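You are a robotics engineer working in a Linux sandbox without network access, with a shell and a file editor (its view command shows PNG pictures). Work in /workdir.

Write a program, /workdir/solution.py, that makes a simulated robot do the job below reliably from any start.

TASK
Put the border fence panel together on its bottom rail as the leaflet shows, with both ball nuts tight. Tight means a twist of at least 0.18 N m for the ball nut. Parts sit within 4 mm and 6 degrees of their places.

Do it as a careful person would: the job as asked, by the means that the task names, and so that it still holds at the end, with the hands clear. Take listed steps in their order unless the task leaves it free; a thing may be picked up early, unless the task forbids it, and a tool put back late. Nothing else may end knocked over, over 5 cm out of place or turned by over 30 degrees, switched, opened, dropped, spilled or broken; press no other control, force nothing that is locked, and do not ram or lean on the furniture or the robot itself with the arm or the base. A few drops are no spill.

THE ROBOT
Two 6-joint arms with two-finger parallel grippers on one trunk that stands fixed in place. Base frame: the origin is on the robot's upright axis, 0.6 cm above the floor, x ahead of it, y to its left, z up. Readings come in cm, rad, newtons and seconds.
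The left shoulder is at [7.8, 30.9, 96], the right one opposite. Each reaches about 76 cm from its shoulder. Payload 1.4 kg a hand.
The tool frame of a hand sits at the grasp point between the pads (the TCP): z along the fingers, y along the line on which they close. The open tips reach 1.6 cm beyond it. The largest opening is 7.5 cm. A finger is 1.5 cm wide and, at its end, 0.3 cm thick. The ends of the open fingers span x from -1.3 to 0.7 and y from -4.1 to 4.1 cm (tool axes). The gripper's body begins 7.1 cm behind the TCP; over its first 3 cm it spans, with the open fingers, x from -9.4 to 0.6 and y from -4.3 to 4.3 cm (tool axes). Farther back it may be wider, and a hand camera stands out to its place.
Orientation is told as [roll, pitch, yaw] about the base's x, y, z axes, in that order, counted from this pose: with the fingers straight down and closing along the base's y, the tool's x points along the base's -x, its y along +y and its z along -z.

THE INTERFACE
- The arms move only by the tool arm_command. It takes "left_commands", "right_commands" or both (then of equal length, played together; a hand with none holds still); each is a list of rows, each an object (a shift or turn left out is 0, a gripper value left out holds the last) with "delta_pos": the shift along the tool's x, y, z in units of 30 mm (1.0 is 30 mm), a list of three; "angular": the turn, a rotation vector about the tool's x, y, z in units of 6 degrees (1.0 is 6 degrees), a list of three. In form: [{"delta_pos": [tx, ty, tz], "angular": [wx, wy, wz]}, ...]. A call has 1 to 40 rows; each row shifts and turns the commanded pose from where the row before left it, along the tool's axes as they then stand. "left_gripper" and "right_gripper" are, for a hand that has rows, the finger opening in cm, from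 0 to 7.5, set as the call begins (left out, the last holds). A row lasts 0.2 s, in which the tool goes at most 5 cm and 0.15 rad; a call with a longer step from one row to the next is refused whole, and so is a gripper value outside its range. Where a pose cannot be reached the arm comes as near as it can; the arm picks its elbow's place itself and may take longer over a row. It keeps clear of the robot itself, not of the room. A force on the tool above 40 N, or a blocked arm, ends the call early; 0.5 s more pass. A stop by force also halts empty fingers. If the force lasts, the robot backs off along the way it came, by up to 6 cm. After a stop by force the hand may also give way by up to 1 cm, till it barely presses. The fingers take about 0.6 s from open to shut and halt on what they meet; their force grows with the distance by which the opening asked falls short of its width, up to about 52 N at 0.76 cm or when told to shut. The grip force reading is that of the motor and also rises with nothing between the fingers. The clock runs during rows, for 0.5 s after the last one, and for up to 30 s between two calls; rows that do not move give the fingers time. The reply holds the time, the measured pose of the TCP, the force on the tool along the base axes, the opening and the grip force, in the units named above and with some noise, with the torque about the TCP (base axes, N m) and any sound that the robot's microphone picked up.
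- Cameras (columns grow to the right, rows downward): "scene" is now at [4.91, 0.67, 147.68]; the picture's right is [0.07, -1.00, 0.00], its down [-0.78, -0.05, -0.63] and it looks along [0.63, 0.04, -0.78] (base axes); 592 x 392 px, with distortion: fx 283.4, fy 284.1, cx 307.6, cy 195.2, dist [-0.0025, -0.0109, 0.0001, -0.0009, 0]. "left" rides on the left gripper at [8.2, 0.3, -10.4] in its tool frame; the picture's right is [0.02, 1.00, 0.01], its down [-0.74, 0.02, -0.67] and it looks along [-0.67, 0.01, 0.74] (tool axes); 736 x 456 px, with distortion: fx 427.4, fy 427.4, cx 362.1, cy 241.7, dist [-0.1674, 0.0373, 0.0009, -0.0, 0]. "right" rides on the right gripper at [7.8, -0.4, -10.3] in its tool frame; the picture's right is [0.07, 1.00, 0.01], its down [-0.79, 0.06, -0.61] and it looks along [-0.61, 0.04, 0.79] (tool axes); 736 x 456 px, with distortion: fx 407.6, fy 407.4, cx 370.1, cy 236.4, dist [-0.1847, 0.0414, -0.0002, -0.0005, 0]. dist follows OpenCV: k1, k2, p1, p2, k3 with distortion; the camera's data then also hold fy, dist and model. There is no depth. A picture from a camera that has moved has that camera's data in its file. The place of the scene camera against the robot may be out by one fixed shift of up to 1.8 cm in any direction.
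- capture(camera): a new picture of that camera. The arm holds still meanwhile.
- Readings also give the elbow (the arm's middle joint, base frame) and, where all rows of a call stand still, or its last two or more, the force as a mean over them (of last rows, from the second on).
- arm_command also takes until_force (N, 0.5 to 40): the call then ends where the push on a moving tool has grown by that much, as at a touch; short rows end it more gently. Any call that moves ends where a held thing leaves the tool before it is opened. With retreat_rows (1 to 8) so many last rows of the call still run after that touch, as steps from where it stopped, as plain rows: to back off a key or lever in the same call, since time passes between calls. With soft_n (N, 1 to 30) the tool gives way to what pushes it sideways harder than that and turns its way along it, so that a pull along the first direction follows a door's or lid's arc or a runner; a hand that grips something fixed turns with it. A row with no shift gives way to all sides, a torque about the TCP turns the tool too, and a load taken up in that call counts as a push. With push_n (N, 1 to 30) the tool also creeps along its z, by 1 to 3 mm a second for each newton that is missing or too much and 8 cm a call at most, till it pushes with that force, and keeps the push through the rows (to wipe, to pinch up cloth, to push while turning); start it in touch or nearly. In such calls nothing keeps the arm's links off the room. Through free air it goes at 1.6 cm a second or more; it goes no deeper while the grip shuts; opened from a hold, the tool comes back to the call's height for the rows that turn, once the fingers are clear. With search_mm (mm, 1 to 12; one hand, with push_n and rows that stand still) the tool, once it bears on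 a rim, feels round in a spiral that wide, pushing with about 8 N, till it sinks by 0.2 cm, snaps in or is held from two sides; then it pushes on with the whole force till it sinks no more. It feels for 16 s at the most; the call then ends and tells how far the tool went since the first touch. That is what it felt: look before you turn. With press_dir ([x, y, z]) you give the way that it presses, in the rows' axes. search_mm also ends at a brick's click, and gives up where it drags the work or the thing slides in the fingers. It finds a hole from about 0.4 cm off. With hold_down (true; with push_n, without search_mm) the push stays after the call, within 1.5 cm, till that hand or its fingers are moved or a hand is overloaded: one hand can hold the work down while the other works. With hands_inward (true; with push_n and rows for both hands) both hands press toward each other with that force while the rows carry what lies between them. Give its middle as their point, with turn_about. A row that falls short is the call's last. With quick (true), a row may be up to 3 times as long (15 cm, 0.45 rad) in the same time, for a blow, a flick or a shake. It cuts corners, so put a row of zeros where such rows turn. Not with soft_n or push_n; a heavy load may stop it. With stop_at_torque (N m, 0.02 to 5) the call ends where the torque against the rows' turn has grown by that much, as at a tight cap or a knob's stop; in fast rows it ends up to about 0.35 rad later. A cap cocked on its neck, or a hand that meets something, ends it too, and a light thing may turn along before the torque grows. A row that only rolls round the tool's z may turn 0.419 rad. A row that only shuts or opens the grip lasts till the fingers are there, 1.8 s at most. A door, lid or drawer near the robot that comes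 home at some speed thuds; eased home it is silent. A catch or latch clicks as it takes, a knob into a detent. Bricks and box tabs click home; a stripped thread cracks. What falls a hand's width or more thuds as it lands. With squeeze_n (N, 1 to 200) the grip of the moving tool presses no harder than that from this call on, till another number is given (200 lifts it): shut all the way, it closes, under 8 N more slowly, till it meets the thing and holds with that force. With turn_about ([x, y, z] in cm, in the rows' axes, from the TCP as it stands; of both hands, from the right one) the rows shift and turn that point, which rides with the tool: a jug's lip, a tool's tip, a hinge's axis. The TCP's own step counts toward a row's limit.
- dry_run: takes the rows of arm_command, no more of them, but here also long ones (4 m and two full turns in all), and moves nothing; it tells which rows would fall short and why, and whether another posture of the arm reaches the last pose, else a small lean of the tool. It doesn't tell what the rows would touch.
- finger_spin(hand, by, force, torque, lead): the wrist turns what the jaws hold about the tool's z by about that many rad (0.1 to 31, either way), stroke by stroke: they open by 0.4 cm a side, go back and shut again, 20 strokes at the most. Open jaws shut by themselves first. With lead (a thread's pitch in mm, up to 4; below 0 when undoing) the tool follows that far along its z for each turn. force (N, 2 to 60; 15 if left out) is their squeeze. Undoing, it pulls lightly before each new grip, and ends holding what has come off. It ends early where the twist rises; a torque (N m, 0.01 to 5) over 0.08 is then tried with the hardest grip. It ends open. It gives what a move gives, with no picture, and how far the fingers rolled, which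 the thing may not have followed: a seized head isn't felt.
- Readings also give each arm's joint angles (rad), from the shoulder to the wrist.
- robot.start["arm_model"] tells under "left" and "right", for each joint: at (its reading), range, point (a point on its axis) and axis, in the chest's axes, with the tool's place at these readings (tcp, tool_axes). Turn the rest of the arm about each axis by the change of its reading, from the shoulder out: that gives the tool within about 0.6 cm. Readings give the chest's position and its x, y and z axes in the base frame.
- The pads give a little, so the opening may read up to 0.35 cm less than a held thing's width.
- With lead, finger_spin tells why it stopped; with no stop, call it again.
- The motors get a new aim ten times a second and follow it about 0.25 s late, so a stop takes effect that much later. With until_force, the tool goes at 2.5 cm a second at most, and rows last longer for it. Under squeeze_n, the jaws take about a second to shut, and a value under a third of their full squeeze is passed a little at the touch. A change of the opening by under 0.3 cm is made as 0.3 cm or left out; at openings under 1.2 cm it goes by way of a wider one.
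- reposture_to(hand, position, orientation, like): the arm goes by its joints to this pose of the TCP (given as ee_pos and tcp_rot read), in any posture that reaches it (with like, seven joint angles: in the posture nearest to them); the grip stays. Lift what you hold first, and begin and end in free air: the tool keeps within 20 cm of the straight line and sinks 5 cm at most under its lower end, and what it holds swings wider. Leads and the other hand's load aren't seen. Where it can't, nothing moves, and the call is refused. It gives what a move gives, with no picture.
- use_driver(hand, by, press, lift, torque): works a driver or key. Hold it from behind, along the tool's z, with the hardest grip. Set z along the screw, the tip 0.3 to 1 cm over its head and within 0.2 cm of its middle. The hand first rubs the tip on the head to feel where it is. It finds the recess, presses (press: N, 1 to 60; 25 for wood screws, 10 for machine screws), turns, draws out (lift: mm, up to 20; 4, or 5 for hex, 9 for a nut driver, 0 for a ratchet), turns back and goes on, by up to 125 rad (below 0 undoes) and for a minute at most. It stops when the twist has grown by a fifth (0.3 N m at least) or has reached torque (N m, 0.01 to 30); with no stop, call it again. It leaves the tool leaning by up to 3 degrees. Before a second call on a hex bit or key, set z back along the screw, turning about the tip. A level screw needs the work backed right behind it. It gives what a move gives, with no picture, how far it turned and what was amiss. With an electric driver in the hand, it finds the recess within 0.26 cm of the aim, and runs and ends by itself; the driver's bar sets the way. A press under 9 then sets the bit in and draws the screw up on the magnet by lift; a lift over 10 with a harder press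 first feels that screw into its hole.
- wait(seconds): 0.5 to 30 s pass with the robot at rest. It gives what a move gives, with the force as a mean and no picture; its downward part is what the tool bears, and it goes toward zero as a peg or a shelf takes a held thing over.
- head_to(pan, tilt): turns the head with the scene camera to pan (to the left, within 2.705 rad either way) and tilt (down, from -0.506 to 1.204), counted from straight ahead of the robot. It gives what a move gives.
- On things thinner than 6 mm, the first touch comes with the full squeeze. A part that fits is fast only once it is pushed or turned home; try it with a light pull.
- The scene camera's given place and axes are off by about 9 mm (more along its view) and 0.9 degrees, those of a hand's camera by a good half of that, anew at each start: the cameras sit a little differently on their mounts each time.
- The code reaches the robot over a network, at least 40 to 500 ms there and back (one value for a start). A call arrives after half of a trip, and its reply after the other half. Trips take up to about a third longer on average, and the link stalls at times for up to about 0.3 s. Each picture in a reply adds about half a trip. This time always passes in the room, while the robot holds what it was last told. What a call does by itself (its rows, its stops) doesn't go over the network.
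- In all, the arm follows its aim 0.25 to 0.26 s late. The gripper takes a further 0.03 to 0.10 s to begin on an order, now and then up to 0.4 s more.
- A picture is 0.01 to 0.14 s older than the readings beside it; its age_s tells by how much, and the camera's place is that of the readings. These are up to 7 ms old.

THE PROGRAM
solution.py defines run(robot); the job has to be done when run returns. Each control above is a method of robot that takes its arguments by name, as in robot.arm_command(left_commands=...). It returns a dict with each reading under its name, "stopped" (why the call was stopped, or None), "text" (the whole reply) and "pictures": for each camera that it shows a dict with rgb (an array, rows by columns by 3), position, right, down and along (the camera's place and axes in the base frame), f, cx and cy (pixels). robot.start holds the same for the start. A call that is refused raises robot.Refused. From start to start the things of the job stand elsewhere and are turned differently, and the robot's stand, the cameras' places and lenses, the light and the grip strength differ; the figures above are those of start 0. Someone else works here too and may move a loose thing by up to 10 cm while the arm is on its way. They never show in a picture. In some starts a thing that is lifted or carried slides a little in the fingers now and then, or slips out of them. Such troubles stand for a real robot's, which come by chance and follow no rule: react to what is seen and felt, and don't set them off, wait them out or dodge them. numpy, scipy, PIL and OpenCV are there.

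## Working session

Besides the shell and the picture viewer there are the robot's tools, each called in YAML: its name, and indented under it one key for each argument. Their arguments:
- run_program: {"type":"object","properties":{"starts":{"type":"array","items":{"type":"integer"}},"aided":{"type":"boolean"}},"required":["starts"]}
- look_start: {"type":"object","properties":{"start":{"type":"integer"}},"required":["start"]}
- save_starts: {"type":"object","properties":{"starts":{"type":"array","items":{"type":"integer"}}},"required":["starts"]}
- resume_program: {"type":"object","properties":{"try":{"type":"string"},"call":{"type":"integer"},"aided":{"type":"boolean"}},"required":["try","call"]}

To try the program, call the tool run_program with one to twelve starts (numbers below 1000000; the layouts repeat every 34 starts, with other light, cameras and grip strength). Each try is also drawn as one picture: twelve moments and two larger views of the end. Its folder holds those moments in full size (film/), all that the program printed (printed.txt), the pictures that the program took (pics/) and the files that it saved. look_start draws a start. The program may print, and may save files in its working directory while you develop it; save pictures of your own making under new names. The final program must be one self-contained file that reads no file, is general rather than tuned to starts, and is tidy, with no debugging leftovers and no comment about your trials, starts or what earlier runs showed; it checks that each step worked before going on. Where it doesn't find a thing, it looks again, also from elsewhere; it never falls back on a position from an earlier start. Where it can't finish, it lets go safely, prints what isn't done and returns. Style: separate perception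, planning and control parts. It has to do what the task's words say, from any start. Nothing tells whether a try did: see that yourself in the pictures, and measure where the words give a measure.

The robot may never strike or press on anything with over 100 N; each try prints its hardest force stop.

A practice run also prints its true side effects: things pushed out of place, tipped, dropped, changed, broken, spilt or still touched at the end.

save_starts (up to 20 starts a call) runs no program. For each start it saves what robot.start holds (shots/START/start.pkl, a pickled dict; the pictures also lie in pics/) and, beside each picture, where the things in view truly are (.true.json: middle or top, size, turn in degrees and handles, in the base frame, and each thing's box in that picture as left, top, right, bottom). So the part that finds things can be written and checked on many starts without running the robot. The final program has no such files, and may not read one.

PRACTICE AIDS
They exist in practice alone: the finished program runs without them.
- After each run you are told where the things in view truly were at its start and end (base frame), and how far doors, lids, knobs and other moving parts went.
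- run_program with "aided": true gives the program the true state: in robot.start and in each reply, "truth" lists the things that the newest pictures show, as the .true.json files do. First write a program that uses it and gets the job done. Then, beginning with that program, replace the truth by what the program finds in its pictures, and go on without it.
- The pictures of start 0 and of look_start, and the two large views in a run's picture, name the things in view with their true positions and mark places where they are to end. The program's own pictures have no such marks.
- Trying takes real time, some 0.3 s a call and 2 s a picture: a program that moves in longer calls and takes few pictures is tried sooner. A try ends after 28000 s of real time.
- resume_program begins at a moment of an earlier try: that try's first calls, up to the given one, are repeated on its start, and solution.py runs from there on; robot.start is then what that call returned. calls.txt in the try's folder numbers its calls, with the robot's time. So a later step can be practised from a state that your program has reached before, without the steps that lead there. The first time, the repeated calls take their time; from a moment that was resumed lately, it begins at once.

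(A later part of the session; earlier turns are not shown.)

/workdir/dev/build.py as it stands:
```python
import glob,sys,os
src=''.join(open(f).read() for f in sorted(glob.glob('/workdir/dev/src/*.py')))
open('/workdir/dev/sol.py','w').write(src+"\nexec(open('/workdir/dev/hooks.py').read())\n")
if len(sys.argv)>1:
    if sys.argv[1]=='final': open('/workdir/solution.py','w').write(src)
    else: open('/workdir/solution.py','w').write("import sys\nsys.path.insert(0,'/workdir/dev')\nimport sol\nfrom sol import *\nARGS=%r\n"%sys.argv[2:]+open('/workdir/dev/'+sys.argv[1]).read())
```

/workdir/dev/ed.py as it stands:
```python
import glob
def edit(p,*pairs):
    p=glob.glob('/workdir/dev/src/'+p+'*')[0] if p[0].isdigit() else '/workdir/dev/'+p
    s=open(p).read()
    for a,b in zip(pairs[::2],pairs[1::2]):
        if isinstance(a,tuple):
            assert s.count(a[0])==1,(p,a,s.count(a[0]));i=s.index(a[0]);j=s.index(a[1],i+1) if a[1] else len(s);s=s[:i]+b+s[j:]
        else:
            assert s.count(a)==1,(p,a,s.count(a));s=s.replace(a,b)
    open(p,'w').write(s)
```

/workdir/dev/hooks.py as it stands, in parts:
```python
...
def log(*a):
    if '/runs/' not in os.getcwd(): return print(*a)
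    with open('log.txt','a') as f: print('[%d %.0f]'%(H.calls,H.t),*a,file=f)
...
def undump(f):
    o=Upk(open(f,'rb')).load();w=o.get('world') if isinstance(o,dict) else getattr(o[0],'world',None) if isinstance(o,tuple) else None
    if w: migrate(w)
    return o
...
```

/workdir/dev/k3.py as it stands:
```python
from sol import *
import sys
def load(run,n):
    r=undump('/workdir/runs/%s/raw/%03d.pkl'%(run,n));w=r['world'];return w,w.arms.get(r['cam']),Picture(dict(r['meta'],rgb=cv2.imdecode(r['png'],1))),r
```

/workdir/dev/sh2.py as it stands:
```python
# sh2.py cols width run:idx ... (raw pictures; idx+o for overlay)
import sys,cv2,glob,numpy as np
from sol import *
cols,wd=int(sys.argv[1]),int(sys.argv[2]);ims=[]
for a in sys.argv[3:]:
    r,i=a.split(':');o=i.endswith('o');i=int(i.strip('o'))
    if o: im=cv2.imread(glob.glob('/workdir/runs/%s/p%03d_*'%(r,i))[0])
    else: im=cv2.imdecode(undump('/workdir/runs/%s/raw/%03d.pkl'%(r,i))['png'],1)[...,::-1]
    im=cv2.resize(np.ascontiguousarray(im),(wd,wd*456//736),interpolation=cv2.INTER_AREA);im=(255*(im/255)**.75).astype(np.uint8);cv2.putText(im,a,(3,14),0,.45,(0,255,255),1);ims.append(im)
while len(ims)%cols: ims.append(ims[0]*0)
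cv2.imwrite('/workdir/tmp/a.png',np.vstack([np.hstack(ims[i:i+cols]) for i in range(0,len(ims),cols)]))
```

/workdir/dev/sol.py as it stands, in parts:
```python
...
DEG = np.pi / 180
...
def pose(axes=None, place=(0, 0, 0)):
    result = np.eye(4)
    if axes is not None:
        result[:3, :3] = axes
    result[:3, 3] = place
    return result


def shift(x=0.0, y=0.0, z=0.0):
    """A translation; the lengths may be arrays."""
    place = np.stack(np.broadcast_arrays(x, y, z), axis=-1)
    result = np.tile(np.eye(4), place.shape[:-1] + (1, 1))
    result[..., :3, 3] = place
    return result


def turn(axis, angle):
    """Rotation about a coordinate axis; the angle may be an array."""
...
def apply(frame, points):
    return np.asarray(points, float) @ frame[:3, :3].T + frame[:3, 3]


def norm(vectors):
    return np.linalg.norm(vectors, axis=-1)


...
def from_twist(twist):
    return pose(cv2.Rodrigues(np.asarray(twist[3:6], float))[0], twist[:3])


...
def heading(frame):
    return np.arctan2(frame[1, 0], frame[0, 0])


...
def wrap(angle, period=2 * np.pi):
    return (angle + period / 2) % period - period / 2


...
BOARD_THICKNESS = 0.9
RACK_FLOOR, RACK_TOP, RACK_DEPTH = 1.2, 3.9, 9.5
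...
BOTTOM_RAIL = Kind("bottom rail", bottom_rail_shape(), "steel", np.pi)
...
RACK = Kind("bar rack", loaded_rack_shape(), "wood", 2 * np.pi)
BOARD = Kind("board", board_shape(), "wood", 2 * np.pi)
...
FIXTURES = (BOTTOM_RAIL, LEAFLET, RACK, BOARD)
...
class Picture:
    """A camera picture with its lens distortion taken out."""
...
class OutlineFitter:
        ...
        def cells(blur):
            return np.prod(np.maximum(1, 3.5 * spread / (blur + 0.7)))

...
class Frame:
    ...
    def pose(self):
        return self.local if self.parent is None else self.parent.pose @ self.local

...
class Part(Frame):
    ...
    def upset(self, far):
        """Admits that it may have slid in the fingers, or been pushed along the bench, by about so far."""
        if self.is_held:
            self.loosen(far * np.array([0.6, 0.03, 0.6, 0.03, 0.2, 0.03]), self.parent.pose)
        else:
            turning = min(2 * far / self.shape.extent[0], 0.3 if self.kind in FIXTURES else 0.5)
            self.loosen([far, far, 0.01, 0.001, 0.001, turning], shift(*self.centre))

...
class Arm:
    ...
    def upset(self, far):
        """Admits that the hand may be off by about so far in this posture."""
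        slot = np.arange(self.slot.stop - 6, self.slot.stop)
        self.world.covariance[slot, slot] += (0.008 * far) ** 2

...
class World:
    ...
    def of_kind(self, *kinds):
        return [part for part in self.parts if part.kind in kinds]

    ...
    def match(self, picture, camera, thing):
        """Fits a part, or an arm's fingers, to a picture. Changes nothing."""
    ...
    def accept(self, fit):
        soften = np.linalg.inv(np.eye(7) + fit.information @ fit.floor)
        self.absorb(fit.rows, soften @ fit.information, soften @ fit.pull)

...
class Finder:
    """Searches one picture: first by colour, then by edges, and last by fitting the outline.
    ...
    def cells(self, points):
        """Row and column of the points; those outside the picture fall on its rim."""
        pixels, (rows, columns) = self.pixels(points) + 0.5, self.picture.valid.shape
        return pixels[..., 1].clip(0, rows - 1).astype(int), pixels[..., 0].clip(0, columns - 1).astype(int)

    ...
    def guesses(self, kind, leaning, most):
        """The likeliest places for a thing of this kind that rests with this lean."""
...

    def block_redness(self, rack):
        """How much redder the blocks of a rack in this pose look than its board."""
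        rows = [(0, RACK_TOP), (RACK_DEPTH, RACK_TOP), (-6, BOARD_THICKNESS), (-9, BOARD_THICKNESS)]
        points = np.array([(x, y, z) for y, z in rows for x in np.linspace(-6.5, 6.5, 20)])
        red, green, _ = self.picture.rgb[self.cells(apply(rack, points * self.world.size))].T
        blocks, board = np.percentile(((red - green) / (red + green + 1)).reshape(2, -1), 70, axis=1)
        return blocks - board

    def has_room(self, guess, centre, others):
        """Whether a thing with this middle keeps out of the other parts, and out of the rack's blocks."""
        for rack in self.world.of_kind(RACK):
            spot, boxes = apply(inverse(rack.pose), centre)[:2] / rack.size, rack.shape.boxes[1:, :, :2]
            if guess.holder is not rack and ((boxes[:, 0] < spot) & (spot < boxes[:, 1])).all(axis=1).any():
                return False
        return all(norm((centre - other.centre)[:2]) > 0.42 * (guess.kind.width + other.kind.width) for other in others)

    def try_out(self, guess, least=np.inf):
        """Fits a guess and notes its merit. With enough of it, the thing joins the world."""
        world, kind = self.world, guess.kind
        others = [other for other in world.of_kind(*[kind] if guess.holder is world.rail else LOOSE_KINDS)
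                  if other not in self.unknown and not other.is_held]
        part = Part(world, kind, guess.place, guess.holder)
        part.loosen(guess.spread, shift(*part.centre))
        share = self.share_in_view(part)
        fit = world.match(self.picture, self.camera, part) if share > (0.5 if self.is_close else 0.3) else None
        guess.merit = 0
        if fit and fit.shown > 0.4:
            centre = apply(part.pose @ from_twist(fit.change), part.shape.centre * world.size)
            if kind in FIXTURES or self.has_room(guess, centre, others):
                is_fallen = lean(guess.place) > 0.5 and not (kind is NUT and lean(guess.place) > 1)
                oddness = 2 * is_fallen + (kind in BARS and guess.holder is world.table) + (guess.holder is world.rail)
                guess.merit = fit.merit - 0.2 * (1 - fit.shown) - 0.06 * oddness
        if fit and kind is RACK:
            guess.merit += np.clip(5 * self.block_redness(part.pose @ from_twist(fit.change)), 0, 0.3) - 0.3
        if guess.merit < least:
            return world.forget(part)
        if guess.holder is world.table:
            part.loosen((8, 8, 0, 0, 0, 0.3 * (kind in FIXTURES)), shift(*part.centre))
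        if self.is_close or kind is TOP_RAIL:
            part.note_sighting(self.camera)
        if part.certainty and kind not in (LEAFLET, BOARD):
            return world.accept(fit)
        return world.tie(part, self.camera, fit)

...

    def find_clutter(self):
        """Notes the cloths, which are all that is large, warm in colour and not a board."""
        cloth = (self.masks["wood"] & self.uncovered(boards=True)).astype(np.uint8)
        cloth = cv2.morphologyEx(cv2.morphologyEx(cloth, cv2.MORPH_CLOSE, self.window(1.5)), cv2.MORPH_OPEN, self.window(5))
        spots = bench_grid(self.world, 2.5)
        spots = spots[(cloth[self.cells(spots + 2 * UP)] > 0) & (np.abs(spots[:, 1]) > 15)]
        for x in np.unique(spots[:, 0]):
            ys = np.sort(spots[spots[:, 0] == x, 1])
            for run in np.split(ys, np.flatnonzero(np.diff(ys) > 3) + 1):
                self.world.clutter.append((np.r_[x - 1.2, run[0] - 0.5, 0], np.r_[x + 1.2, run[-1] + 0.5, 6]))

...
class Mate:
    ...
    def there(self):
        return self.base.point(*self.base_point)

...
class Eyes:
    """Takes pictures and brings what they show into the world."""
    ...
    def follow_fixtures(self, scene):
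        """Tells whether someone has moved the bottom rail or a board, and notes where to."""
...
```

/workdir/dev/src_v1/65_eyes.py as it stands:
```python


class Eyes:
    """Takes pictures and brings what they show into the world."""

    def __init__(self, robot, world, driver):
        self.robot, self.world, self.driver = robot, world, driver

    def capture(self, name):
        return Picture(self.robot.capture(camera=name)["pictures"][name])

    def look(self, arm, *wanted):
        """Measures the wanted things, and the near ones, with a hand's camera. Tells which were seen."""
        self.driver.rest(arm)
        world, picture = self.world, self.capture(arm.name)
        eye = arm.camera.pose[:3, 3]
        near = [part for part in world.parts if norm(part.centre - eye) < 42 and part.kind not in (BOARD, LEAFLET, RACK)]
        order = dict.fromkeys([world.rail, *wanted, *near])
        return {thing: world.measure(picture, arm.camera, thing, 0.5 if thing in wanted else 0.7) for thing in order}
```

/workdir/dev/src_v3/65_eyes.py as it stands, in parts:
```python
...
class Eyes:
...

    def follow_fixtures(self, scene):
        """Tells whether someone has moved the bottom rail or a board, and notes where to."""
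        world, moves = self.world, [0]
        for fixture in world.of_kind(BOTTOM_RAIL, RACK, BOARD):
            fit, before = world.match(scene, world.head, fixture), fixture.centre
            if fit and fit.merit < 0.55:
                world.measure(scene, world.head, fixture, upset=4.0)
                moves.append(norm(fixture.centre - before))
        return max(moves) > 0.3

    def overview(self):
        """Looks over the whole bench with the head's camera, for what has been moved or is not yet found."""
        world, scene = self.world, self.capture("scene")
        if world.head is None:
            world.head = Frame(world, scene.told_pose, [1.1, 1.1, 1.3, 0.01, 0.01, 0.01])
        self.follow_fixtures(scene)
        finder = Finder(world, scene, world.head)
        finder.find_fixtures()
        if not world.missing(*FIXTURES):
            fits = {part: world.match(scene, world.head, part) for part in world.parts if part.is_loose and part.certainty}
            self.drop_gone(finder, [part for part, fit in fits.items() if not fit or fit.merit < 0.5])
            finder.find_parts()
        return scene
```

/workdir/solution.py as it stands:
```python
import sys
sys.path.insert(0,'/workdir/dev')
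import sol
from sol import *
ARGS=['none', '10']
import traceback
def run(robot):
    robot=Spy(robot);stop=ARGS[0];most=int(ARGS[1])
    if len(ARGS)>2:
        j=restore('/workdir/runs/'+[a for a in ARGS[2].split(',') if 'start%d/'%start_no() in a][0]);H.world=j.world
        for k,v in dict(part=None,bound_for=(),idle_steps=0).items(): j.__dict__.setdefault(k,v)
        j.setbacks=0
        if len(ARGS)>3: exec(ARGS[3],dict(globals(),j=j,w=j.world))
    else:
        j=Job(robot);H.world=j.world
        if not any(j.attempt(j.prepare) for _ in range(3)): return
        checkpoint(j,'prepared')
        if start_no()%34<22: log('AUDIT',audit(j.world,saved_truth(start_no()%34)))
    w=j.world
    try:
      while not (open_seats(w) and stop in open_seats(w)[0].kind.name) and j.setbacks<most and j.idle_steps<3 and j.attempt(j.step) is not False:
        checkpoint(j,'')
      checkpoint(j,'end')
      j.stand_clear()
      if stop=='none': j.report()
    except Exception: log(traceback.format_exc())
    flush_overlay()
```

View /workdir/tmp/a.png

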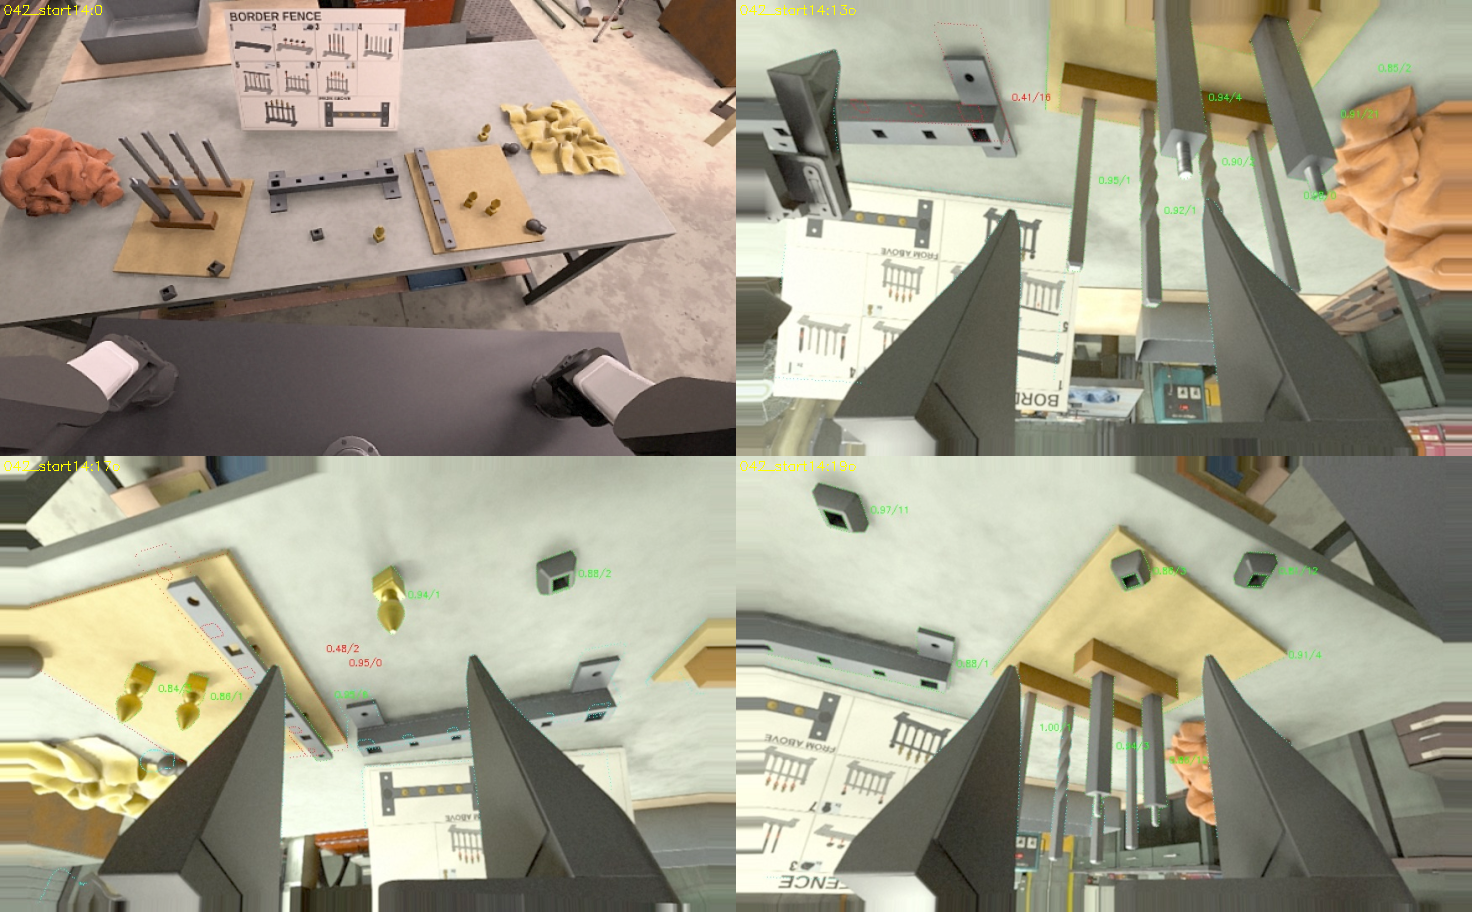

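```bash
cd /workdir/dev; cat src/60_driver.py; for s in 47 21 17 20 19 34; do echo $s $(grep -c '!bo:' /workdir/runs/042_start$s/log.txt) $(grep -c 'pic .* scene' /workdir/runs/042_start$s/log.txt) $(grep -c 'capture' /workdir/runs/042_start$s/calls.txt) $(grep -c '] pic' /workdir/runs/042_start$s/log.txt); done
```

```text
# =============================================================================
# Control: moving the arms
# =============================================================================

ROW_SHIFT, ROW_TURN, MOST_ROWS = 3.0, 6 * DEG, 40
FRICTION = np.array([0.005, 0.0045, 0.003, 0.005, 0.0075, 0.007])
FRICTION_UNDER_LOAD = np.array([0, 0.001, 0.0014, 0.003, 0.003, 0])
SMALLEST_STEP = np.array([0.0025, 0.004, 0.005, 0.006, 0.007, 0.006])
STEP_NOISE = np.array([0.0012, 0.002, 0.0025, 0.0025, 0.0022, 0.0022])
TRAIL_NOISE = np.array([0.002, 0.004, 0.006, 0.004, 0.003, 0.003])
COMPLIANCE = 1 / np.array([80, 80, 80, 10, 10, 10])
JOINT_SETS = np.array(list(itertools.product((0, 1), repeat=6)))[1:]


class Setback(Exception):
    """A step did not work out; it may be tried again."""


def row_lengths(way):
    """The steps between joint angles, as shares of what one row can do."""
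    rows = inverse(forward(way[:-1])) @ forward(way[1:])
    return np.maximum(norm(rows[:, :3, 3]) / 4, Rotation.from_matrix(rows[:, :3, :3]).magnitude() / 0.15)


class Trail:
    """Learns how far each joint rests behind its command, by friction and by a load. What is left
    over shows that the robot's commanded pose has drifted from the one reckoned here."""

    def __init__(self, arm):
        self.arm = arm
        self.gains = np.ones((6, 2))
        self.covariance = np.tile(np.diag(np.square([0.4, 0.3, 0.004])), (6, 1, 1))
        self.ways = np.zeros(6)

    def terms(self, joints, ways):
        borne, load = np.zeros(6), self.arm.load
        if load:
            links = link_frames(joints)
            centre = apply(links[6] @ load.local, load.shape.centre)
            borne = joint_twists(links, shift(*centre))[2] * 0.0981 * load.kind.mass * load.world.size ** 3
        friction = FRICTION + FRICTION_UNDER_LOAD * np.abs(gravity_torques(joints) - borne)
        return np.c_[ways * friction, borne * COMPLIANCE]

    def lead(self, joints, ways):
        return (self.terms(joints, ways) * self.gains).sum(axis=1)

    def learn(self, moved):
        arm = self.arm
        terms = np.c_[self.terms(arm.joints, self.ways), np.ones(6)] * moved[:, None]
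        cross = np.einsum("jab,jb->ja", self.covariance, terms)
        variance = (cross * terms).sum(axis=1) + TRAIL_NOISE ** 2
        miss = (arm.command - arm.joints - self.lead(arm.joints, self.ways)) / np.sqrt(variance)
        change = cross * (miss.clip(-3, 3) / np.sqrt(variance))[:, None]
        self.gains, arm.command = (self.gains + change[:, :2]).clip(0.3, 3.0), arm.command - change[:, 2]
        self.covariance -= cross[:, :, None] * cross[:, None] / variance[:, None, None]
        self.covariance += np.diag(np.square([0.03, 0.02, 0]))

    def admit_drift(self, spread):
        self.covariance[:, 2, 2] += spread ** 2


class Driver:
    """Turns wished poses into rows for the robot, and keeps the arms' readings fresh."""

    def __init__(self, robot, world):
        self.robot, self.world = robot, world
        self.trails = {arm: Trail(arm) for arm in world.arms.values()}
        self.is_still = True

    def call(self, name, **arguments):
        try:
            reply = getattr(self.robot, name)(**arguments)
        except self.robot.Refused as refusal:
            raise Setback(f"{name} was refused: {refusal}") from refusal
        for arm in self.world.arms.values():
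            arm.read(reply)
        return reply

    def play(self, arm, commands, opening=None, **options):
        """Plays joint commands, one to a row as far as a row goes. Tells whether all were carried out."""
        way = np.vstack([arm.command, commands])
        commands = [command for start, stop, length in zip(way, way[1:], row_lengths(way))
                    for command in np.linspace(start, stop, int(length / 0.97) + 2)[1:]]
        for first in range(0, len(commands), MOST_ROWS):
            some = commands[first:first + MOST_ROWS]
            tools = forward(np.vstack([arm.command, some]))
            steps = [to_twist(step) for step in inverse(tools[:-1]) @ tools[1:]]
            options[f"{arm.name}_commands"] = [
                {"delta_pos": (step[:3] / ROW_SHIFT).tolist(), "angular": (step[3:] / ROW_TURN).tolist()}
                for step in steps]
            if opening is not None:
                options[f"{arm.name}_gripper"] = float(np.clip(opening, 0, FULL_OPENING))
            reply = self.call("arm_command", **options)
            self.is_still, arm.command = np.abs(some[-1] - arm.command).max() < 0.06, np.array(some[-1])
            self.trails[arm].admit_drift(0.0003 * np.sqrt(len(some)) + 0.001 * (opening is not None))
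            if reply["stopped"] or "out of reach" in reply["text"]:
                arm.command = arm.joints
                self.trails[arm].admit_drift(0.01)
                return False
        return True

    def follow(self, arm, way, opening=None, free=True, strain=0.0, **options):
        """Leads the joints along a way, with commands that run ahead by what they trail and by the strain."""
        trail, at, commands = self.trails[arm], arm.joints, []
        turned_at = at
        for joints in way:
            moves = np.abs(joints - at) > 0.3 * SMALLEST_STEP
            ways = np.where(moves, np.sign(joints - at), trail.ways)
            turned_at = np.where(ways != trail.ways, at, turned_at)
            trail.ways, at = ways, np.where(moves, joints, at)
            commands.append(joints + trail.lead(joints, ways))
        done = self.play(arm, np.add(commands, strain), opening, **options)
        if done and free:
            trail.learn((arm.joints - turned_at) * trail.ways > 0.003)
        return done

    def travel(self, arm, goal, opening=None):
        """Goes to the joint angles by a free path."""
        path = plan_path(self.world, arm, goal) if np.isfinite(goal).all() else None
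        if path is None:
            raise Setback(f"the {arm.name} arm finds no way")
        way = []
        for start, stop in zip(path, path[1:]):
            for count in itertools.count(2):
                steps = np.minimum(np.minimum(np.arange(count) + 1, np.arange(count)[::-1] + 0.4) / 2.5, 1)
                leg = start + np.r_[0, np.cumsum(steps)][:, None] / steps.sum() * (stop - start)
                if row_lengths(leg).max() < 0.85:
                    break
            way += list(leg[1:])
        if not self.follow(arm, way, opening):
            raise Setback(f"the {arm.name} arm was stopped on its way")

    def glide(self, arm, tool, step=0.7, **options):
        """Goes straight to a tool pose."""
        twist = to_twist(inverse(arm.pose) @ tool)
        count = int(max(norm(twist[:3]) / step, norm(twist[3:]) / 0.06)) + 2
        way = arm.solve(np.array([between(arm.pose, tool, share) for share in np.linspace(0, 1, count + 1)]))
        if arm.joint_room(way).min() < -0.02:
            raise Setback(f"the {arm.name} arm cannot reach that far")
        way += (arm.joints - way[0]) * np.linspace(1, 0, count + 1)[:, None]
        return self.follow(arm, way[1:], **options)

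    def settle(self, arm, tool, point, tolerances, tries=8, free=True):
        """Nudges the joints till the tool has the pose, judged in world axes at a point riding on it.

        A joint that sticks moves only by jumps, so each nudge uses the set of
        joints that is likely to leave the least error.
        """
        trail, riding = self.trails[arm], apply(inverse(arm.pose), point)
        boost = np.zeros(6)
        if norm(apply(tool, riding) - point) > 0.8 or norm(to_twist(inverse(arm.pose) @ tool)[3:]) > 0.08:
            self.glide(arm, tool, free=free)
        for attempt in range(tries + 1):
            now = arm.pose
            miss = np.r_[apply(tool, riding) - apply(now, riding), to_twist(tool @ inverse(now))[3:]] / tolerances
            if norm(miss) < 1 + 0.07 * attempt or attempt == tries:
                return norm(miss)
            twists = joint_twists(arm.links(arm.joints), shift(*apply(now, riding))) / np.array(tolerances)[:, None]
            chosen = twists * JOINT_SETS[:, None]
            steps = np.linalg.pinv(chosen) @ miss * JOINT_SETS
            steps = np.sign(steps) * np.clip(np.abs(steps), SMALLEST_STEP, 0.03)
            step = steps[np.argmin(norm(miss - steps @ twists.T) ** 2 + ((chosen * STEP_NOISE) ** 2).sum(axis=(1, 2)))]
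            boost *= np.sign(step) == trail.ways
            trail.ways, before = np.where(step != 0, np.sign(step), trail.ways), arm.joints
            resting = np.clip(arm.command - before, trail.lead(before, -0.8), trail.lead(before, 0.8))
            command = before + np.where(step != 0, step + trail.lead(before, trail.ways) + boost * trail.ways, resting)
            self.play(arm, [(arm.command + command) / 2, command] if norm(step) > 0.02 else [command])
            moved = (arm.joints - before) * np.sign(step) > 0.0015
            boost = np.where(moved, 0, np.minimum(boost + 0.4 * np.abs(step), 0.015))
            if free:
                trail.learn(moved)

    def press(self, arm, tools, point, forces):
        """Goes through the tool poses while a point that rides on the tool pushes with these forces (N)."""
        riding, way = apply(inverse(arm.pose), point), arm.solve(tools)
        if arm.joint_room(way).min() < -0.02:
            raise Setback(f"the {arm.name} arm cannot reach that far")
        levers = np.array([joint_twists(arm.links(joints), shift(*apply(tool, riding)))[:3] / 100
                           for joints, tool in zip(way, tools)])
        torques = (levers * np.broadcast_to(forces, (len(way), 3))[..., None]).sum(axis=1)
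        self.follow(arm, way, free=False, strain=torques * COMPLIANCE)

    def relax(self, arm):
        """Stops pushing and bearing: the hand gives way to what it holds."""
        for _ in range(3):
            friction = self.trails[arm].lead(arm.joints, 1) - self.trails[arm].lead(arm.joints, 0)
            if (np.abs(arm.command - arm.joints) < 0.008 + friction).all():
                break
            self.play(arm, [(arm.command + arm.joints) / 2, arm.joints])

    def rest(self, arm):
        """After a long move the joints creep on for a moment."""
        if not self.is_still:
            self.play(arm, [arm.command])

    def grip(self, arm, opening, **options):
        """Sets the fingers and waits till they are at rest."""
        self.play(arm, [arm.command], opening, **options)
        for _ in range(3):
            before = arm.opening
            if opening and abs(before - opening) < 0.3:
                break
            self.play(arm, [arm.command])
            if abs(arm.opening - before) < 0.03:
                break
47 28 28 175 175
21 28 27 200 200
17 38 36 199 199
20 27 26 204 204
19 28 26 189 189
34 32 32 215 215
```

```bash
cd /workdir/runs; for r in 040* 041* 042*; do echo $r $(grep -E 'pic [0-9]+ (left|right)' $r/log.txt | grep -oE '^\[[0-9]+|!(bo|ba):[0-9.]+' | grep -B1 '!' | grep -v '^--' | tr -d '\n' | cut -c1-250); done
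```

```text
040_start47
041_start1 [162!ba:0.76
042_start11 [33!ba:0.55[40!ba:0.71[119!bo:0.68[127!bo:0.67
042_start14 [12!bo:0.27[15!bo:0.43[21!bo:0.41[24!bo:0.38[27!bo:0.36[30!bo:0.36[33!ba:0.62[39!bo:0.37[49!bo:0.49[53!bo:0.65[60!bo:0.43[64!bo:0.28[71!bo:0.49[78!bo:0.15[90!bo:0.45[94!bo:0.32[110!bo:0.42[117!bo:0.27[127!bo:0.41[133!bo:0.47[140!bo:0.23[144!bo:0.29[1
042_start17 [30!ba:0.67[206!bo:0.57[237!ba:0.61[244!ba:0.58[540!bo:0.31
042_start19 [30!ba:0.61[34!ba:0.62[56!ba:0.65[862!bo:0.68[869!bo:0.69
042_start20 [30!ba:0.55[52!ba:0.72[921!bo:0.72
042_start21 [30!bo:0.35!ba:0.49[34!ba:0.72[177!ba:0.74
042_start34 [30!ba:0.57[34!ba:0.58[47!ba:0.66[50!ba:0.69[94!ba:0.61[134!ba:0.49[143!ba:0.47[161!ba:0.65[172!ba:0.65[183!ba:0.64[197!ba:0.64[220!ba:0.61[650!ba:0.57[658!ba:0.66
042_start47 [33!ba:0.66[54!ba:0.72[93!ba:0.68[120!ba:0.71
```

```bash
cd /workdir/dev; ./R 042_start21 27 36 "" 170; echo; ./R 042_start17 455 560 "settle" 200
```

```text
[27 60] pic 8 right d0.11/0.23 bo:0.92/6 hand:0.90/5
[30 68] pic 9 left d0.00/0.47 !bo:0.35/4 !ba:0.49/2
[34 78] pic 11 left d0.37/0.30 bo:0.99/6 !ba:0.72/10 po:0.86/5 pl:0.96/2 !pl:0.65/1 sh:0.99/15 po:0.96/5 sh:0.99/10 sh:0.83/7

[459 888] PUT end post (14.0, np.float64(0.31)) true [14.04 -0.06 10.21] yaw 0 tilt 0 | believed [14.04 -0.12 10.27] yaw -0.0 lean 0.2
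[459 888] pic 105 right d0.02/0.30 po:0.88/1 tw:0.96/31 tw:0.89/1 pl:0.92/0
[459 888] CHECKPOINT  real 1248s
[460 888] MOVE punched top rail left [42.46 -2.05 76.21] cost 0.0 hold [-0.14 -0.    1.  ] tilt 13 open 4.0 0
[460 888] pic 106 scene  !bo:0.94/1 !ba:0.90/1 !bo:0.87/2 !pu:0.87/0 !fi:0.81/0
[464 905] pic 107 left d0.08/0.26 bo:1.00/1 pu:0.91/2 fi:0.89/6 fi:0.96/2 nu:0.91/2
[474 915] pic 108 left d0.05/0.14 bo:1.00/1 pu:0.89/3 fi:0.90/5 fi:0.97/3 nu:0.95/1
[474 915] CHECKPOINT  real 1277s
[474 915] MOVE punched top rail left [42.38 -2.05 79.26] cost 0.0 hold [-0.05 -0.    0.94] tilt 14 open 3.5 0
[475 918] !! arm_command stopped in row 6 (left hand): the held thing left the tool; the commanded pose is now the measured one heard: thud | stopped in row 6 (left hand): the held thing left the tool
[476 922] SETBACK the punched top rail is not in the fingers
[478 925] CHECKPOINT  real 1285s
[479 925] pic 109 scene  !bo:0.96/3 !ba:0.64/0 !bo:0.92/1 !fi:0.90/0 !fi:0.88/0 !fi:0.85/0 !nu:0.94/0 !fi:0.86/0 !nu:0.97/1 pu:0.88/2
[481 930] pic 110 scene  !bo:0.96/3 !ba:0.75/3 !bo:0.99/1 !fi:0.90/0 !fi:0.91/0 !fi:0.86/0 !nu:0.94/0 !fi:0.85/0 !nu:0.95/1 !pu:0.87/2
[484 938] MOVE punched top rail left [45.95  2.74 75.24] cost 1.0 hold [ 3.37 -0.01  1.83] tilt 20 open 4.0 0
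[484 938] pic 111 left d0.06/0.14 bo:0.98/2 fi:0.99/1 po:0.77/2 sh:0.75/1 pl:0.85/1 pu:0.95/4
[487 944] pic 112 left d0.03/0.14 bo:1.00/0 pu:0.91/19 fi:0.82/4 fi:0.92/2 fi:0.91/1 nu:0.90/0
[495 953] pic 113 left d0.05/0.13 bo:1.00/1 pu:0.92/6 fi:0.80/2 fi:0.93/6 fi:0.93/2 nu:0.93/1
[495 953] CHECKPOINT  real 1319s
[495 953] MOVE punched top rail left [45.88  2.82 78.42] cost 0.0 hold [ 3.35 -0.03  1.93] tilt 19 open 3.5 0
[496 955] !! arm_command stopped in row 3 (left hand): the held thing left the tool; the commanded pose is now the measured one stopped in row 3 (left hand): the held thing left the tool; the commande
[497 960] SETBACK the punched top rail is not in the fingers
[499 963] CHECKPOINT  real 1327s
[500 963] pic 114 scene  !bo:0.96/3 !ba:0.59/1 !bo:0.94/1 !fi:0.90/0 !fi:0.89/0 !fi:0.85/0 !nu:0.94/0 !fi:0.87/0 !nu:0.97/1 pu:0.82/8
[502 968] pic 115 scene  !bo:0.96/3 !ba:0.78/4 !bo:0.96/1 !fi:0.90/0 !fi:0.92/0 !fi:0.86/0 !nu:0.95/0 !fi:0.82/0 !nu:0.95/1 !pu:0.84/1
[505 976] MOVE punched top rail left [46.11  3.11 75.2 ] cost 0.4 hold [-1.83 -0.    1.23] tilt 4 open 4.0 0
[505 976] pic 116 left d0.03/0.15 bo:0.99/2 fi:0.91/2 fi:0.99/1 pu:0.83/5
[508 982] pic 117 left d0.10/0.13 bo:0.94/7 pu:0.91/19 fi:0.90/4 po:0.73/1 fi:0.94/6 nu:0.89/1
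[518 995] !! arm_command stopped in row 6 (left hand): the held thing left the tool; the commanded pose is now the measured one stopped in row 6 (left hand): the held thing left the tool; the commande
[518 995] SETBACK the punched top rail is not in the fingers
[520 998] CHECKPOINT  real 1364s
[521 998] pic 118 scene  !bo:0.77/0 !ba:0.76/4 !bo:0.97/1 !fi:0.93/0 !fi:0.82/0 !nu:0.94/0 !fi:0.86/0 !nu:0.96/1 pu:0.90/1
[523 1005] pic 119 scene  !bo:0.96/3 !ba:0.79/3 !bo:0.99/1 !fi:0.90/0 !fi:0.90/0 !fi:0.86/0 !nu:0.94/0 !fi:0.86/0 !nu:0.95/1 !pu:0.83/3
[526 1012] MOVE punched top rail left [46.23  2.88 75.27] cost 1.0 hold [ 3.37 -0.01  1.79] tilt 19 open 4.0 0
[526 1012] pic 120 left d0.53/0.96 bo:0.81/1 fi:0.91/4 pu:0.93/7
[529 1019] pic 121 left d0.02/0.14 bo:1.00/0 pu:0.91/7 fi:0.86/1 fi:0.94/3 fi:0.96/1 nu:0.92/0
[540 1031] pic 122 left d0.11/0.13 !bo:0.31/3 pu:0.89/12 fi:0.77/14 fi:0.93/9 fi:0.93/7 nu:0.92/1
[540 1031] CHECKPOINT  real 1403s
[540 1031] MOVE punched top rail left [46.12  2.6  77.4 ] cost 0.4 hold [3.75 0.04 2.16] tilt 11 open 3.5 0
[544 1039] doubt 0.059737033836971584 true [ 0.2  -0.05 23.68] yaw 1 tilt 1 | believed [ 0.12 -0.02 23.61] yaw 1.2 lean 1.1
[544 1039] pic 123 left d0.03/0.11 bo:0.89/1 pu:0.81/4 fi:0.92/5 fi:0.84/2
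[548 1043]    depth [ 0.1  -0.05 -1.16] [ 0.12 -0.08 -1.16] [ 1.27  8.57  4.99  3.56 -3.29  7.97]
[548 1043] pic 124 left d0.02/0.09 bo:0.91/2 pu:0.81/1 fi:0.93/3 fi:0.89/4
[550 1045] doubt 0.04491935833630393 true [-0.03 -0.1  21.68] yaw 0 tilt 0 | believed [ 0.   -0.08 21.69] yaw 0.0 lean 0.5
[550 1045] pic 125 left d0.02/0.06 bo:0.76/1 pu:0.85/1 fi:0.89/1 fi:0.96/2
[554 1048]    depth [ 0.05  0.02 -0.87] [-0.01  0.03 -0.87] [-0.08 15.07  4.96 -0.06 -0.53 -8.53]
[554 1048] pic 126 left d0.04/0.08 bo:0.83/0 pu:0.82/2 fi:0.92/5 tw:0.85/6 tw:0.84/2 fi:0.90/3
[556 1050] doubt 0.17527365327523325 true [ 0.13  0.07 20.42] yaw 0 tilt 0 | believed [ 0.07  0.02 20.5 ] yaw 0.0 lean 0.2
[556 1050] pic 127 left d0.06/0.06 bo:0.90/5 pu:0.83/0 fi:0.93/1 tw:0.73/5 tw:0.83/2 fi:0.92/5
```

```bash
cd /workdir/dev; python3 sh2.py 2 736 042_start17:108 042_start17:113 042_start17:122 042_start17:123; ./J 042_start17 468 477 | cut -c1-150; ./J 042_start17 512 519 | cut -c1-150; grep -c "left the tool" /workdir/runs/0[34]*/log.txt | grep -v ':0'
```

```text
468 l 4.0 -0.719 0.982 -0.368 0.737 0.047 -0.476 | 5 12 5 -14 -12 -5 | F -3 3 1
469 l 4.0 -0.719 0.983 -0.371 0.732 0.047 -0.478 | 3 11 -11 0 -5 -12 | F -4 3 0
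470 l 2.35 -0.718 0.983 -0.372 0.730 0.047 -0.478 | 2 11 -10 1 -5 -10 | F 1 -1 0
471 l 2.35 -0.718 0.983 -0.372 0.730 0.047 -0.478 | 2 11 -10 1 -5 -10 | F 1 -1 1
472 l 2.35 -0.722 0.932 -0.410 0.819 0.044 -0.480 | -1 -38 -31 14 -7 -4 | F 0 -0 -5
473 l 2.35 -0.722 0.932 -0.410 0.819 0.044 -0.480 | -2 -38 -30 11 -9 -4 | F 0 0 -6
475 l 0.0 -0.571 0.605 -0.404 0.942 0.056 -0.066 | 0 0 0 0 0 0 | F 0 -0 0
476 l 0.0 -0.021 0.218 -0.083 1.292 -0.232 1.236 | 7 17 2 8 -8 9 | F -1 -1 1
477 l 4.0 -0.019 0.227 -0.082 1.295 -0.234 1.236 | 2 -5 -2 0 -3 8 | F -1 -1 1
512 l 4.0 -0.572 1.134 -0.620 1.023 -0.098 -0.187 | -3 29 3 -14 0 -6 | F 3 -1 5
513 l 4.0 -0.572 1.134 -0.618 1.023 -0.098 -0.187 | -3 31 2 -18 0 -6 | F -4 3 5
514 l 4.0 -0.572 1.133 -0.616 1.019 -0.098 -0.187 | -3 35 0 -20 0 -6 | F 6 -3 6
515 l 2.35 -0.573 1.132 -0.606 1.005 -0.096 -0.187 | -2 35 -10 -4 -2 -6 | F 1 -0 4
516 l 2.35 -0.573 1.131 -0.606 1.005 -0.096 -0.187 | -2 36 -11 -4 -2 -6 | F -4 3 4
517 l 2.35 -0.571 1.128 -0.604 1.004 -0.096 -0.185 | -2 4 -2 1 0 -2 | F 7 -4 0
518 l 0.0 -0.568 1.065 -0.646 1.072 -0.097 -0.187 | 0 0 0 0 0 0 | F -1 -1 -0
519 l 4.0 -0.569 1.064 -0.646 1.072 -0.098 -0.187 | 0 1 -1 0 0 0 | F -1 0 -0
/workdir/runs/032_start12/log.txt:4
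/workdir/runs/036_start13/log.txt:1
/workdir/runs/038_start3/log.txt:1
/workdir/runs/042_start17/log.txt:4
/workdir/runs/042_start47/log.txt:1
```

View /workdir/tmp/a.png

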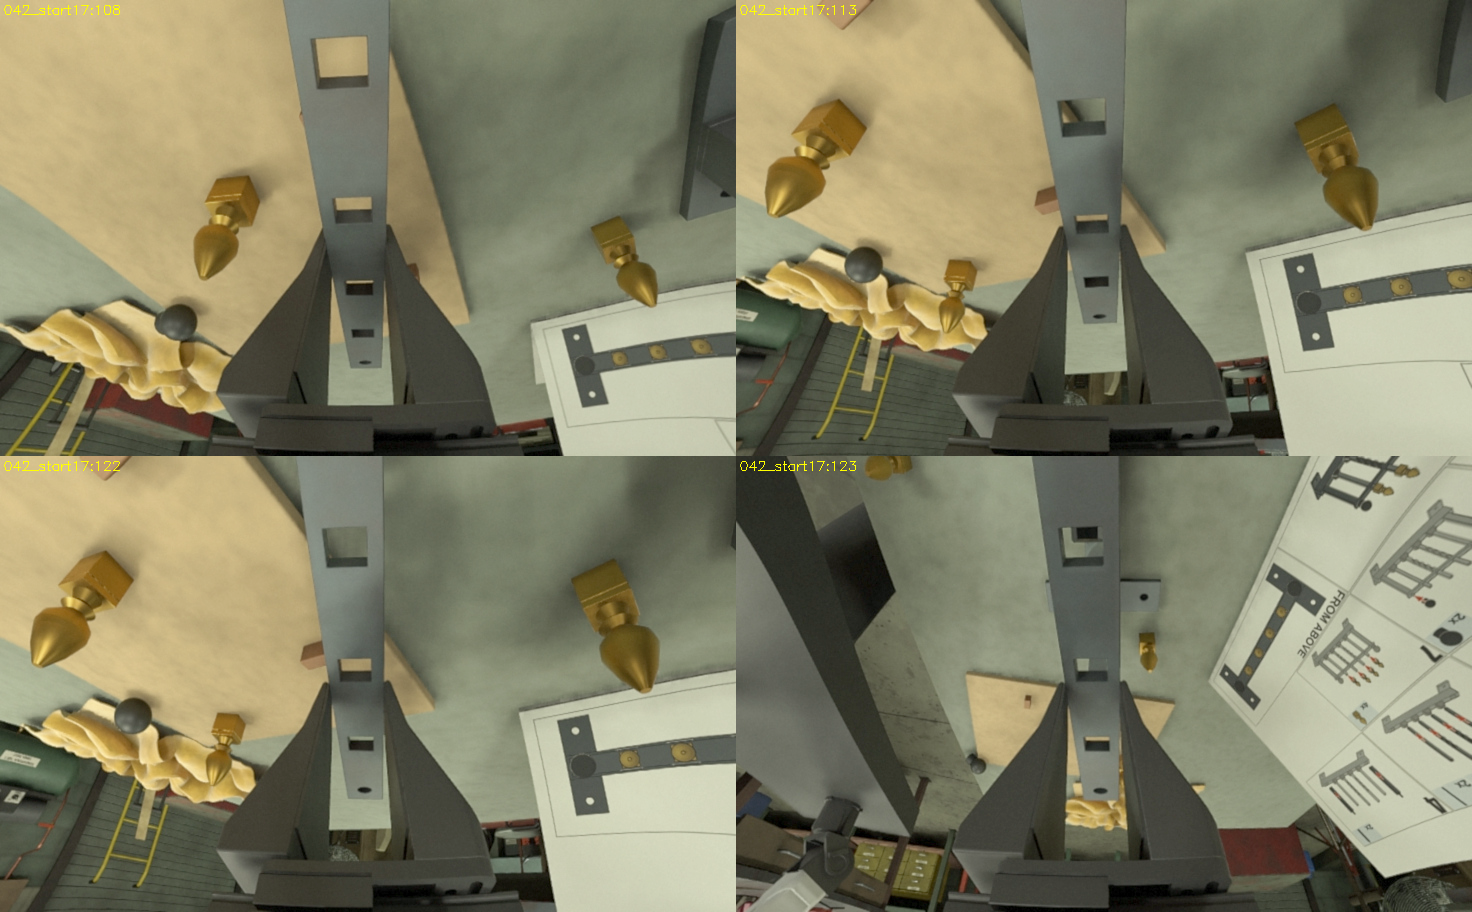

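```bash
cd /workdir/dev; cat g5.py | cut -c1-200; cat > m1.py <<'E'
# does the scene camera follow a moved fixture?
from sol import *
import sys,pickle,copy
rng=np.random.default_rng(1)
kind={'r':BOTTOM_RAIL,'k':RACK,'b':BOARD}[sys.argv[1]]
for run in sys.argv[2:]:
    d=undump('/workdir/runs/%s/raw/000.pkl'%run);pic=Picture(dict(d['meta'],rgb=cv2.imdecode(d['png'],1)));res=[];t=time.time()
    for k in range(6):
        w=undump('/workdir/runs/%s/raw/001.pkl'%run)['world']
        f=w.of_kind(kind)[0];true=f.pose;a=rng.uniform(0,7);far=rng.uniform(2,10);yaw=rng.uniform(-.4,.4)
        f.local=shift(far*np.cos(a),far*np.sin(a))@f.local@turn(Z,yaw)
        Eyes(None,w,None).follow_fixtures(pic)
        e=norm(f.pose[:3,3]-true[:3,3]);dy=abs(wrap(heading(f.pose)-heading(true),2*np.pi))
        res.append('ok' if e<.6 and dy<.03 else 'X%.0f/%.0f>%.1f'%(far,yaw/DEG,e))
    print(run,*res,'%.1fs'%((time.time()-t)/6))
E
OMP_NUM_THREADS=1 python3 m1.py r 042_start14 042_start11 042_start17 042_start20 042_start34
```

```text
# scene perception on the first picture of runs: g5.py [fix] run..
from sol import *
import sys
def scene_world(run,parts=True):
    d=undump('/workdir/runs/%s/raw/000.pkl'%run);st=int(run.split('start')[1])%34;pic=Picture(dict(d['meta'],rgb=cv2.imdecode(d['png'],1)))
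    w=World();s=pickle.load(open('/workdir/shots/0/start.pkl','rb'))
    for h in SIDES: a=w.arms[h]=Arm(w,h,s,s['pictures'][h]);a.joints=a.command=parked(a)
    w.head=Frame(w,pic.told_pose,[1.1,1.1,1.3,.01,.01,.01]);H.labels={}
    f=Finder(w,pic,w.head);f.find_fixtures()
    if parts and not w.missing(*FIXTURES): f.find_parts()
    return w,pic,f,st
if __name__=='__main__':
  fix=sys.argv[1]=='fix'
  for run in sys.argv[1+fix:]:
    run=run.split('/')[-1];w,pic,f,st=scene_world(run,not fix)
    if w.missing(*FIXTURES): print(run,'missing fixtures');continue
    F=inverse(w.front);le=F@w.of_kind(LEAFLET)[0].pose;r=F@w.rail.pose
    o='le %3.0f %3.0f %3.0fdeg rail %3.0f %3.0f %3.0fdeg boards %s'%(*le[:2,3],heading(le)/DEG,*r[:2,3],heading(r)/DEG,' '.join('%.0f'%apply(F@b.pose,b.shape.solids[0]*w.size)[:,1].min() for b in w.of
    if not fix and st<22:
        tr=saved_truth(st);off=[t for t in tr if t['name']=='bottom rail'][0]['centre']-w.rail.centre
        o+=''.join(' MISS %s%s'%(t['name'].split()[-1],np.round(t['centre'][:2])) for t in tr if min(norm(p.centre+off-t['centre']) for p in w.parts)>2.5)
    print(run.replace('start',''),o,flush=True)
042_start14 X10/-16>9.6 ok ok ok ok ok 0.2s
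042_start11 ok X6/22>5.9 ok X3/22>3.3 ok X7/19>6.9 0.2s
042_start17 ok ok ok ok ok ok 0.2s
042_start20 X3/16>2.7 ok ok ok ok ok 0.2s
042_start34 ok X7/19>7.4 ok ok ok ok 0.2s
```

```bash
cd /workdir/dev; cp -r src src_v4; python3 - <<'E'
from ed import edit
edit('40','''    def find_clutter(self):''','''    def find_again(self, fixture, least):
        """Looks round a fixture for a place at which it fits with more than this merit, and notes it there."""
        world, kind, start = self.world, fixture.kind, fixture.local
        kept, best = world.covariance.copy(), start
        fixture.upset(0.8)
        for guess in self.guesses(kind, 0, 5):
            offset = (guess.place - world.table.pose @ start)[:2, 3]
            fixture.local = shift(*offset) @ start @ turn(Z, wrap(heading(guess.place) - heading(start), np.pi))
            fit = norm(offset) < 13 and world.match(self.picture, self.camera, fixture)
            if fit and fit.shown > 0.3 and fit.merit > least:
                least, best = fit.merit, fixture.local
        fixture.local = best
        if best is start:
            world.covariance = kept
        else:
            fit = world.match(self.picture, self.camera, fixture)
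            fixture.upset(4)
            world.accept(fit)

    def find_clutter(self):''')
edit('65',('''    def follow_fixtures''','''    def overview'''),'''    def follow_fixtures(self, scene):
        """Tells whether someone has moved the bottom rail or a board, and notes where to."""
        world, moves = self.world, [0]
        for fixture in world.of_kind(BOTTOM_RAIL, RACK, BOARD):
            fit, before = world.match(scene, world.head, fixture), fixture.centre
            if fit and fit.merit < 0.7:
                riders = [part for part in world.parts if part.parent is fixture]
                Finder(world, scene, world.head, [fixture, *riders]).find_again(fixture, max(0.62, fit.merit + 0.15))
                moves.append(norm(fixture.centre - before))
        return max(moves) > 0.3

''')
E
python3 build.py; grep -n "def follow_fixtures" -A14 src/65_eyes.py; export OMP_NUM_THREADS=1; for k in r k b; do python3 m1.py $k 042_start14 042_start11 042_start17 042_start20 042_start34; done
```

```text
64:    def follow_fixtures(self, scene):
65-        """Tells whether someone has moved the bottom rail or a board, and notes where to."""
66-        world, moves = self.world, [0]
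67-        for fixture in world.of_kind(BOTTOM_RAIL, RACK, BOARD):
68-            fit, before = world.match(scene, world.head, fixture), fixture.centre
69-            if fit and fit.merit < 0.7:
70-                riders = [part for part in world.parts if part.parent is fixture]
71-                Finder(world, scene, world.head, [fixture, *riders]).find_again(fixture, max(0.62, fit.merit + 0.15))
72-                moves.append(norm(fixture.centre - before))
73-        return max(moves) > 0.3
74-
75-    def overview(self):
76-        """Looks over the whole bench with the head's camera, for what has been moved or is not yet found."""
77-        world, scene = self.world, self.capture("scene")
78-        if world.head is None:
042_start14 ok ok ok ok ok ok 1.1s
042_start11 ok ok ok ok ok ok 0.9s
042_start17 ok ok ok ok ok ok 1.2s
042_start20 ok ok ok ok ok ok 2.1s
042_start34 ok ok ok ok ok ok 1.0s
042_start14 ok ok ok ok ok ok 0.8s
042_start11 X4/11>2.9 X6/22>2.9 X8/2>2.9 X3/22>2.9 X3/6>2.9 X7/19>2.9 0.7s
042_start17 X6/-2>2.7 X7/16>2.7 X4/16>2.7 X6/12>2.7 X9/8>2.7 X4/14>2.7 0.7s
042_start20 ok ok ok ok ok ok 0.8s
042_start34 ok ok ok ok ok ok 0.7s
042_start14 ok ok ok ok ok X3/-4>3.1 0.5s
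042_start11 ok ok ok X3/22>3.3 ok ok 0.4s
042_start17 ok ok ok ok ok ok 0.5s
042_start20 X3/16>2.7 ok X2/7>2.1 ok ok ok 0.4s
042_start34 ok ok ok ok X3/15>2.5 ok 0.4s
```

```bash
cd /workdir/dev; python3 - <<'E'
from ed import edit
edit('40',('''    def block_redness''','''    def has_room'''),'''    def block_flaw(self, part, fit):
        """What a rack's fit loses in merit if its blocks do not look redder than its board."""
        if part.kind is not RACK:
            return 0
        rows = [(0, RACK_TOP), (RACK_DEPTH, RACK_TOP), (-6, BOARD_THICKNESS), (-9, BOARD_THICKNESS)]
        points = np.array([(x, y, z) for y, z in rows for x in np.linspace(-6.5, 6.5, 20)])
        red, green, _ = self.picture.rgb[self.cells(apply(part.pose @ from_twist(fit.change), points * part.size))].T
        blocks, board = np.percentile(((red - green) / (red + green + 1)).reshape(2, -1), 70, axis=1)
        return np.clip(0.3 - 5 * (blocks - board), 0, 0.3)

''','''guess.merit = fit.merit - 0.2 * (1 - fit.shown) - 0.06 * oddness
        if fit and kind is RACK:
            guess.merit += np.clip(5 * self.block_redness(part.pose @ from_twist(fit.change)), 0, 0.3) - 0.3
''','''guess.merit = fit.merit - 0.2 * (1 - fit.shown) - 0.06 * oddness - self.block_flaw(part, fit)
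''','''            if fit and fit.shown > 0.3 and fit.merit > least:
                least, best = fit.merit, fixture.local
''','''            merit = fit.merit - self.block_flaw(fixture, fit) if fit and fit.shown > 0.3 else 0
            if merit > least:
                least, best = merit, fixture.local
''')
edit('65','if fit and fit.merit < 0.7:','if fit and fit.merit < (0.7 if fixture is world.rail else 0.55):')
E
python3 build.py; export OMP_NUM_THREADS=1; for k in k; do python3 m1.py $k 042_start14 042_start11 042_start17 042_start20 042_start34 042_start21 042_start19; done; python3 - <<'E'
from k3 import *
for n in (13,17,19):
    w,a,p,r=load('042_start14',n);b=w.rail.centre;print(n,Eyes(None,w,None).follow_fixtures(p),b,w.rail.centre)
import glob
for run in ('042_start17','042_start34','042_start47'):
  t=time.time();c=0
  for l in open('/workdir/runs/%s/log.txt'%run):
    if ' scene' in l and 'pic 0 ' not in l:
        n=int(l.split('pic ')[1].split()[0]);w,a,p,r=load(run,n);b=[f.centre for f in w.of_kind(*FIXTURES)];c+=1
        if Eyes(None,w,None).follow_fixtures(p): print(run,n,[(f.kind.name,f.centre-x) for f,x in zip(w.of_kind(*FIXTURES),b) if norm(f.centre-x)>.3])
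  print(run,c,time.time()-t)
E
```

```text
042_start14 ok ok ok ok ok X3/-4>3.1 0.6s
042_start11 X4/11>2.9 X6/22>2.9 X8/2>2.9 X3/22>2.9 X3/6>2.9 X7/19>2.9 0.7s
042_start17 X6/-2>2.7 X7/16>2.7 X4/16>2.7 X6/12>2.7 X9/8>2.7 X4/14>2.7 0.7s
042_start20 ok ok ok ok ok ok 0.8s
042_start34 ok ok ok ok ok ok 0.7s
042_start21 ok ok ok ok ok ok 0.7s
042_start19 ok ok ok ok ok ok 0.9s
13 False [55.1   6.29 75.66] [55.1   6.29 75.66]
17 False [58.38  5.85 75.91] [58.38  5.85 75.91]
19 True [58.36  5.86 75.96] [61.4   6.6  75.96]
042_start17 35 3.5276529788970947
042_start34 64 [('bar rack', array([-1.1 , -0.81, -0.  ]))]
042_start34 31 3.007545232772827
042_start47 27 2.7320656776428223
```

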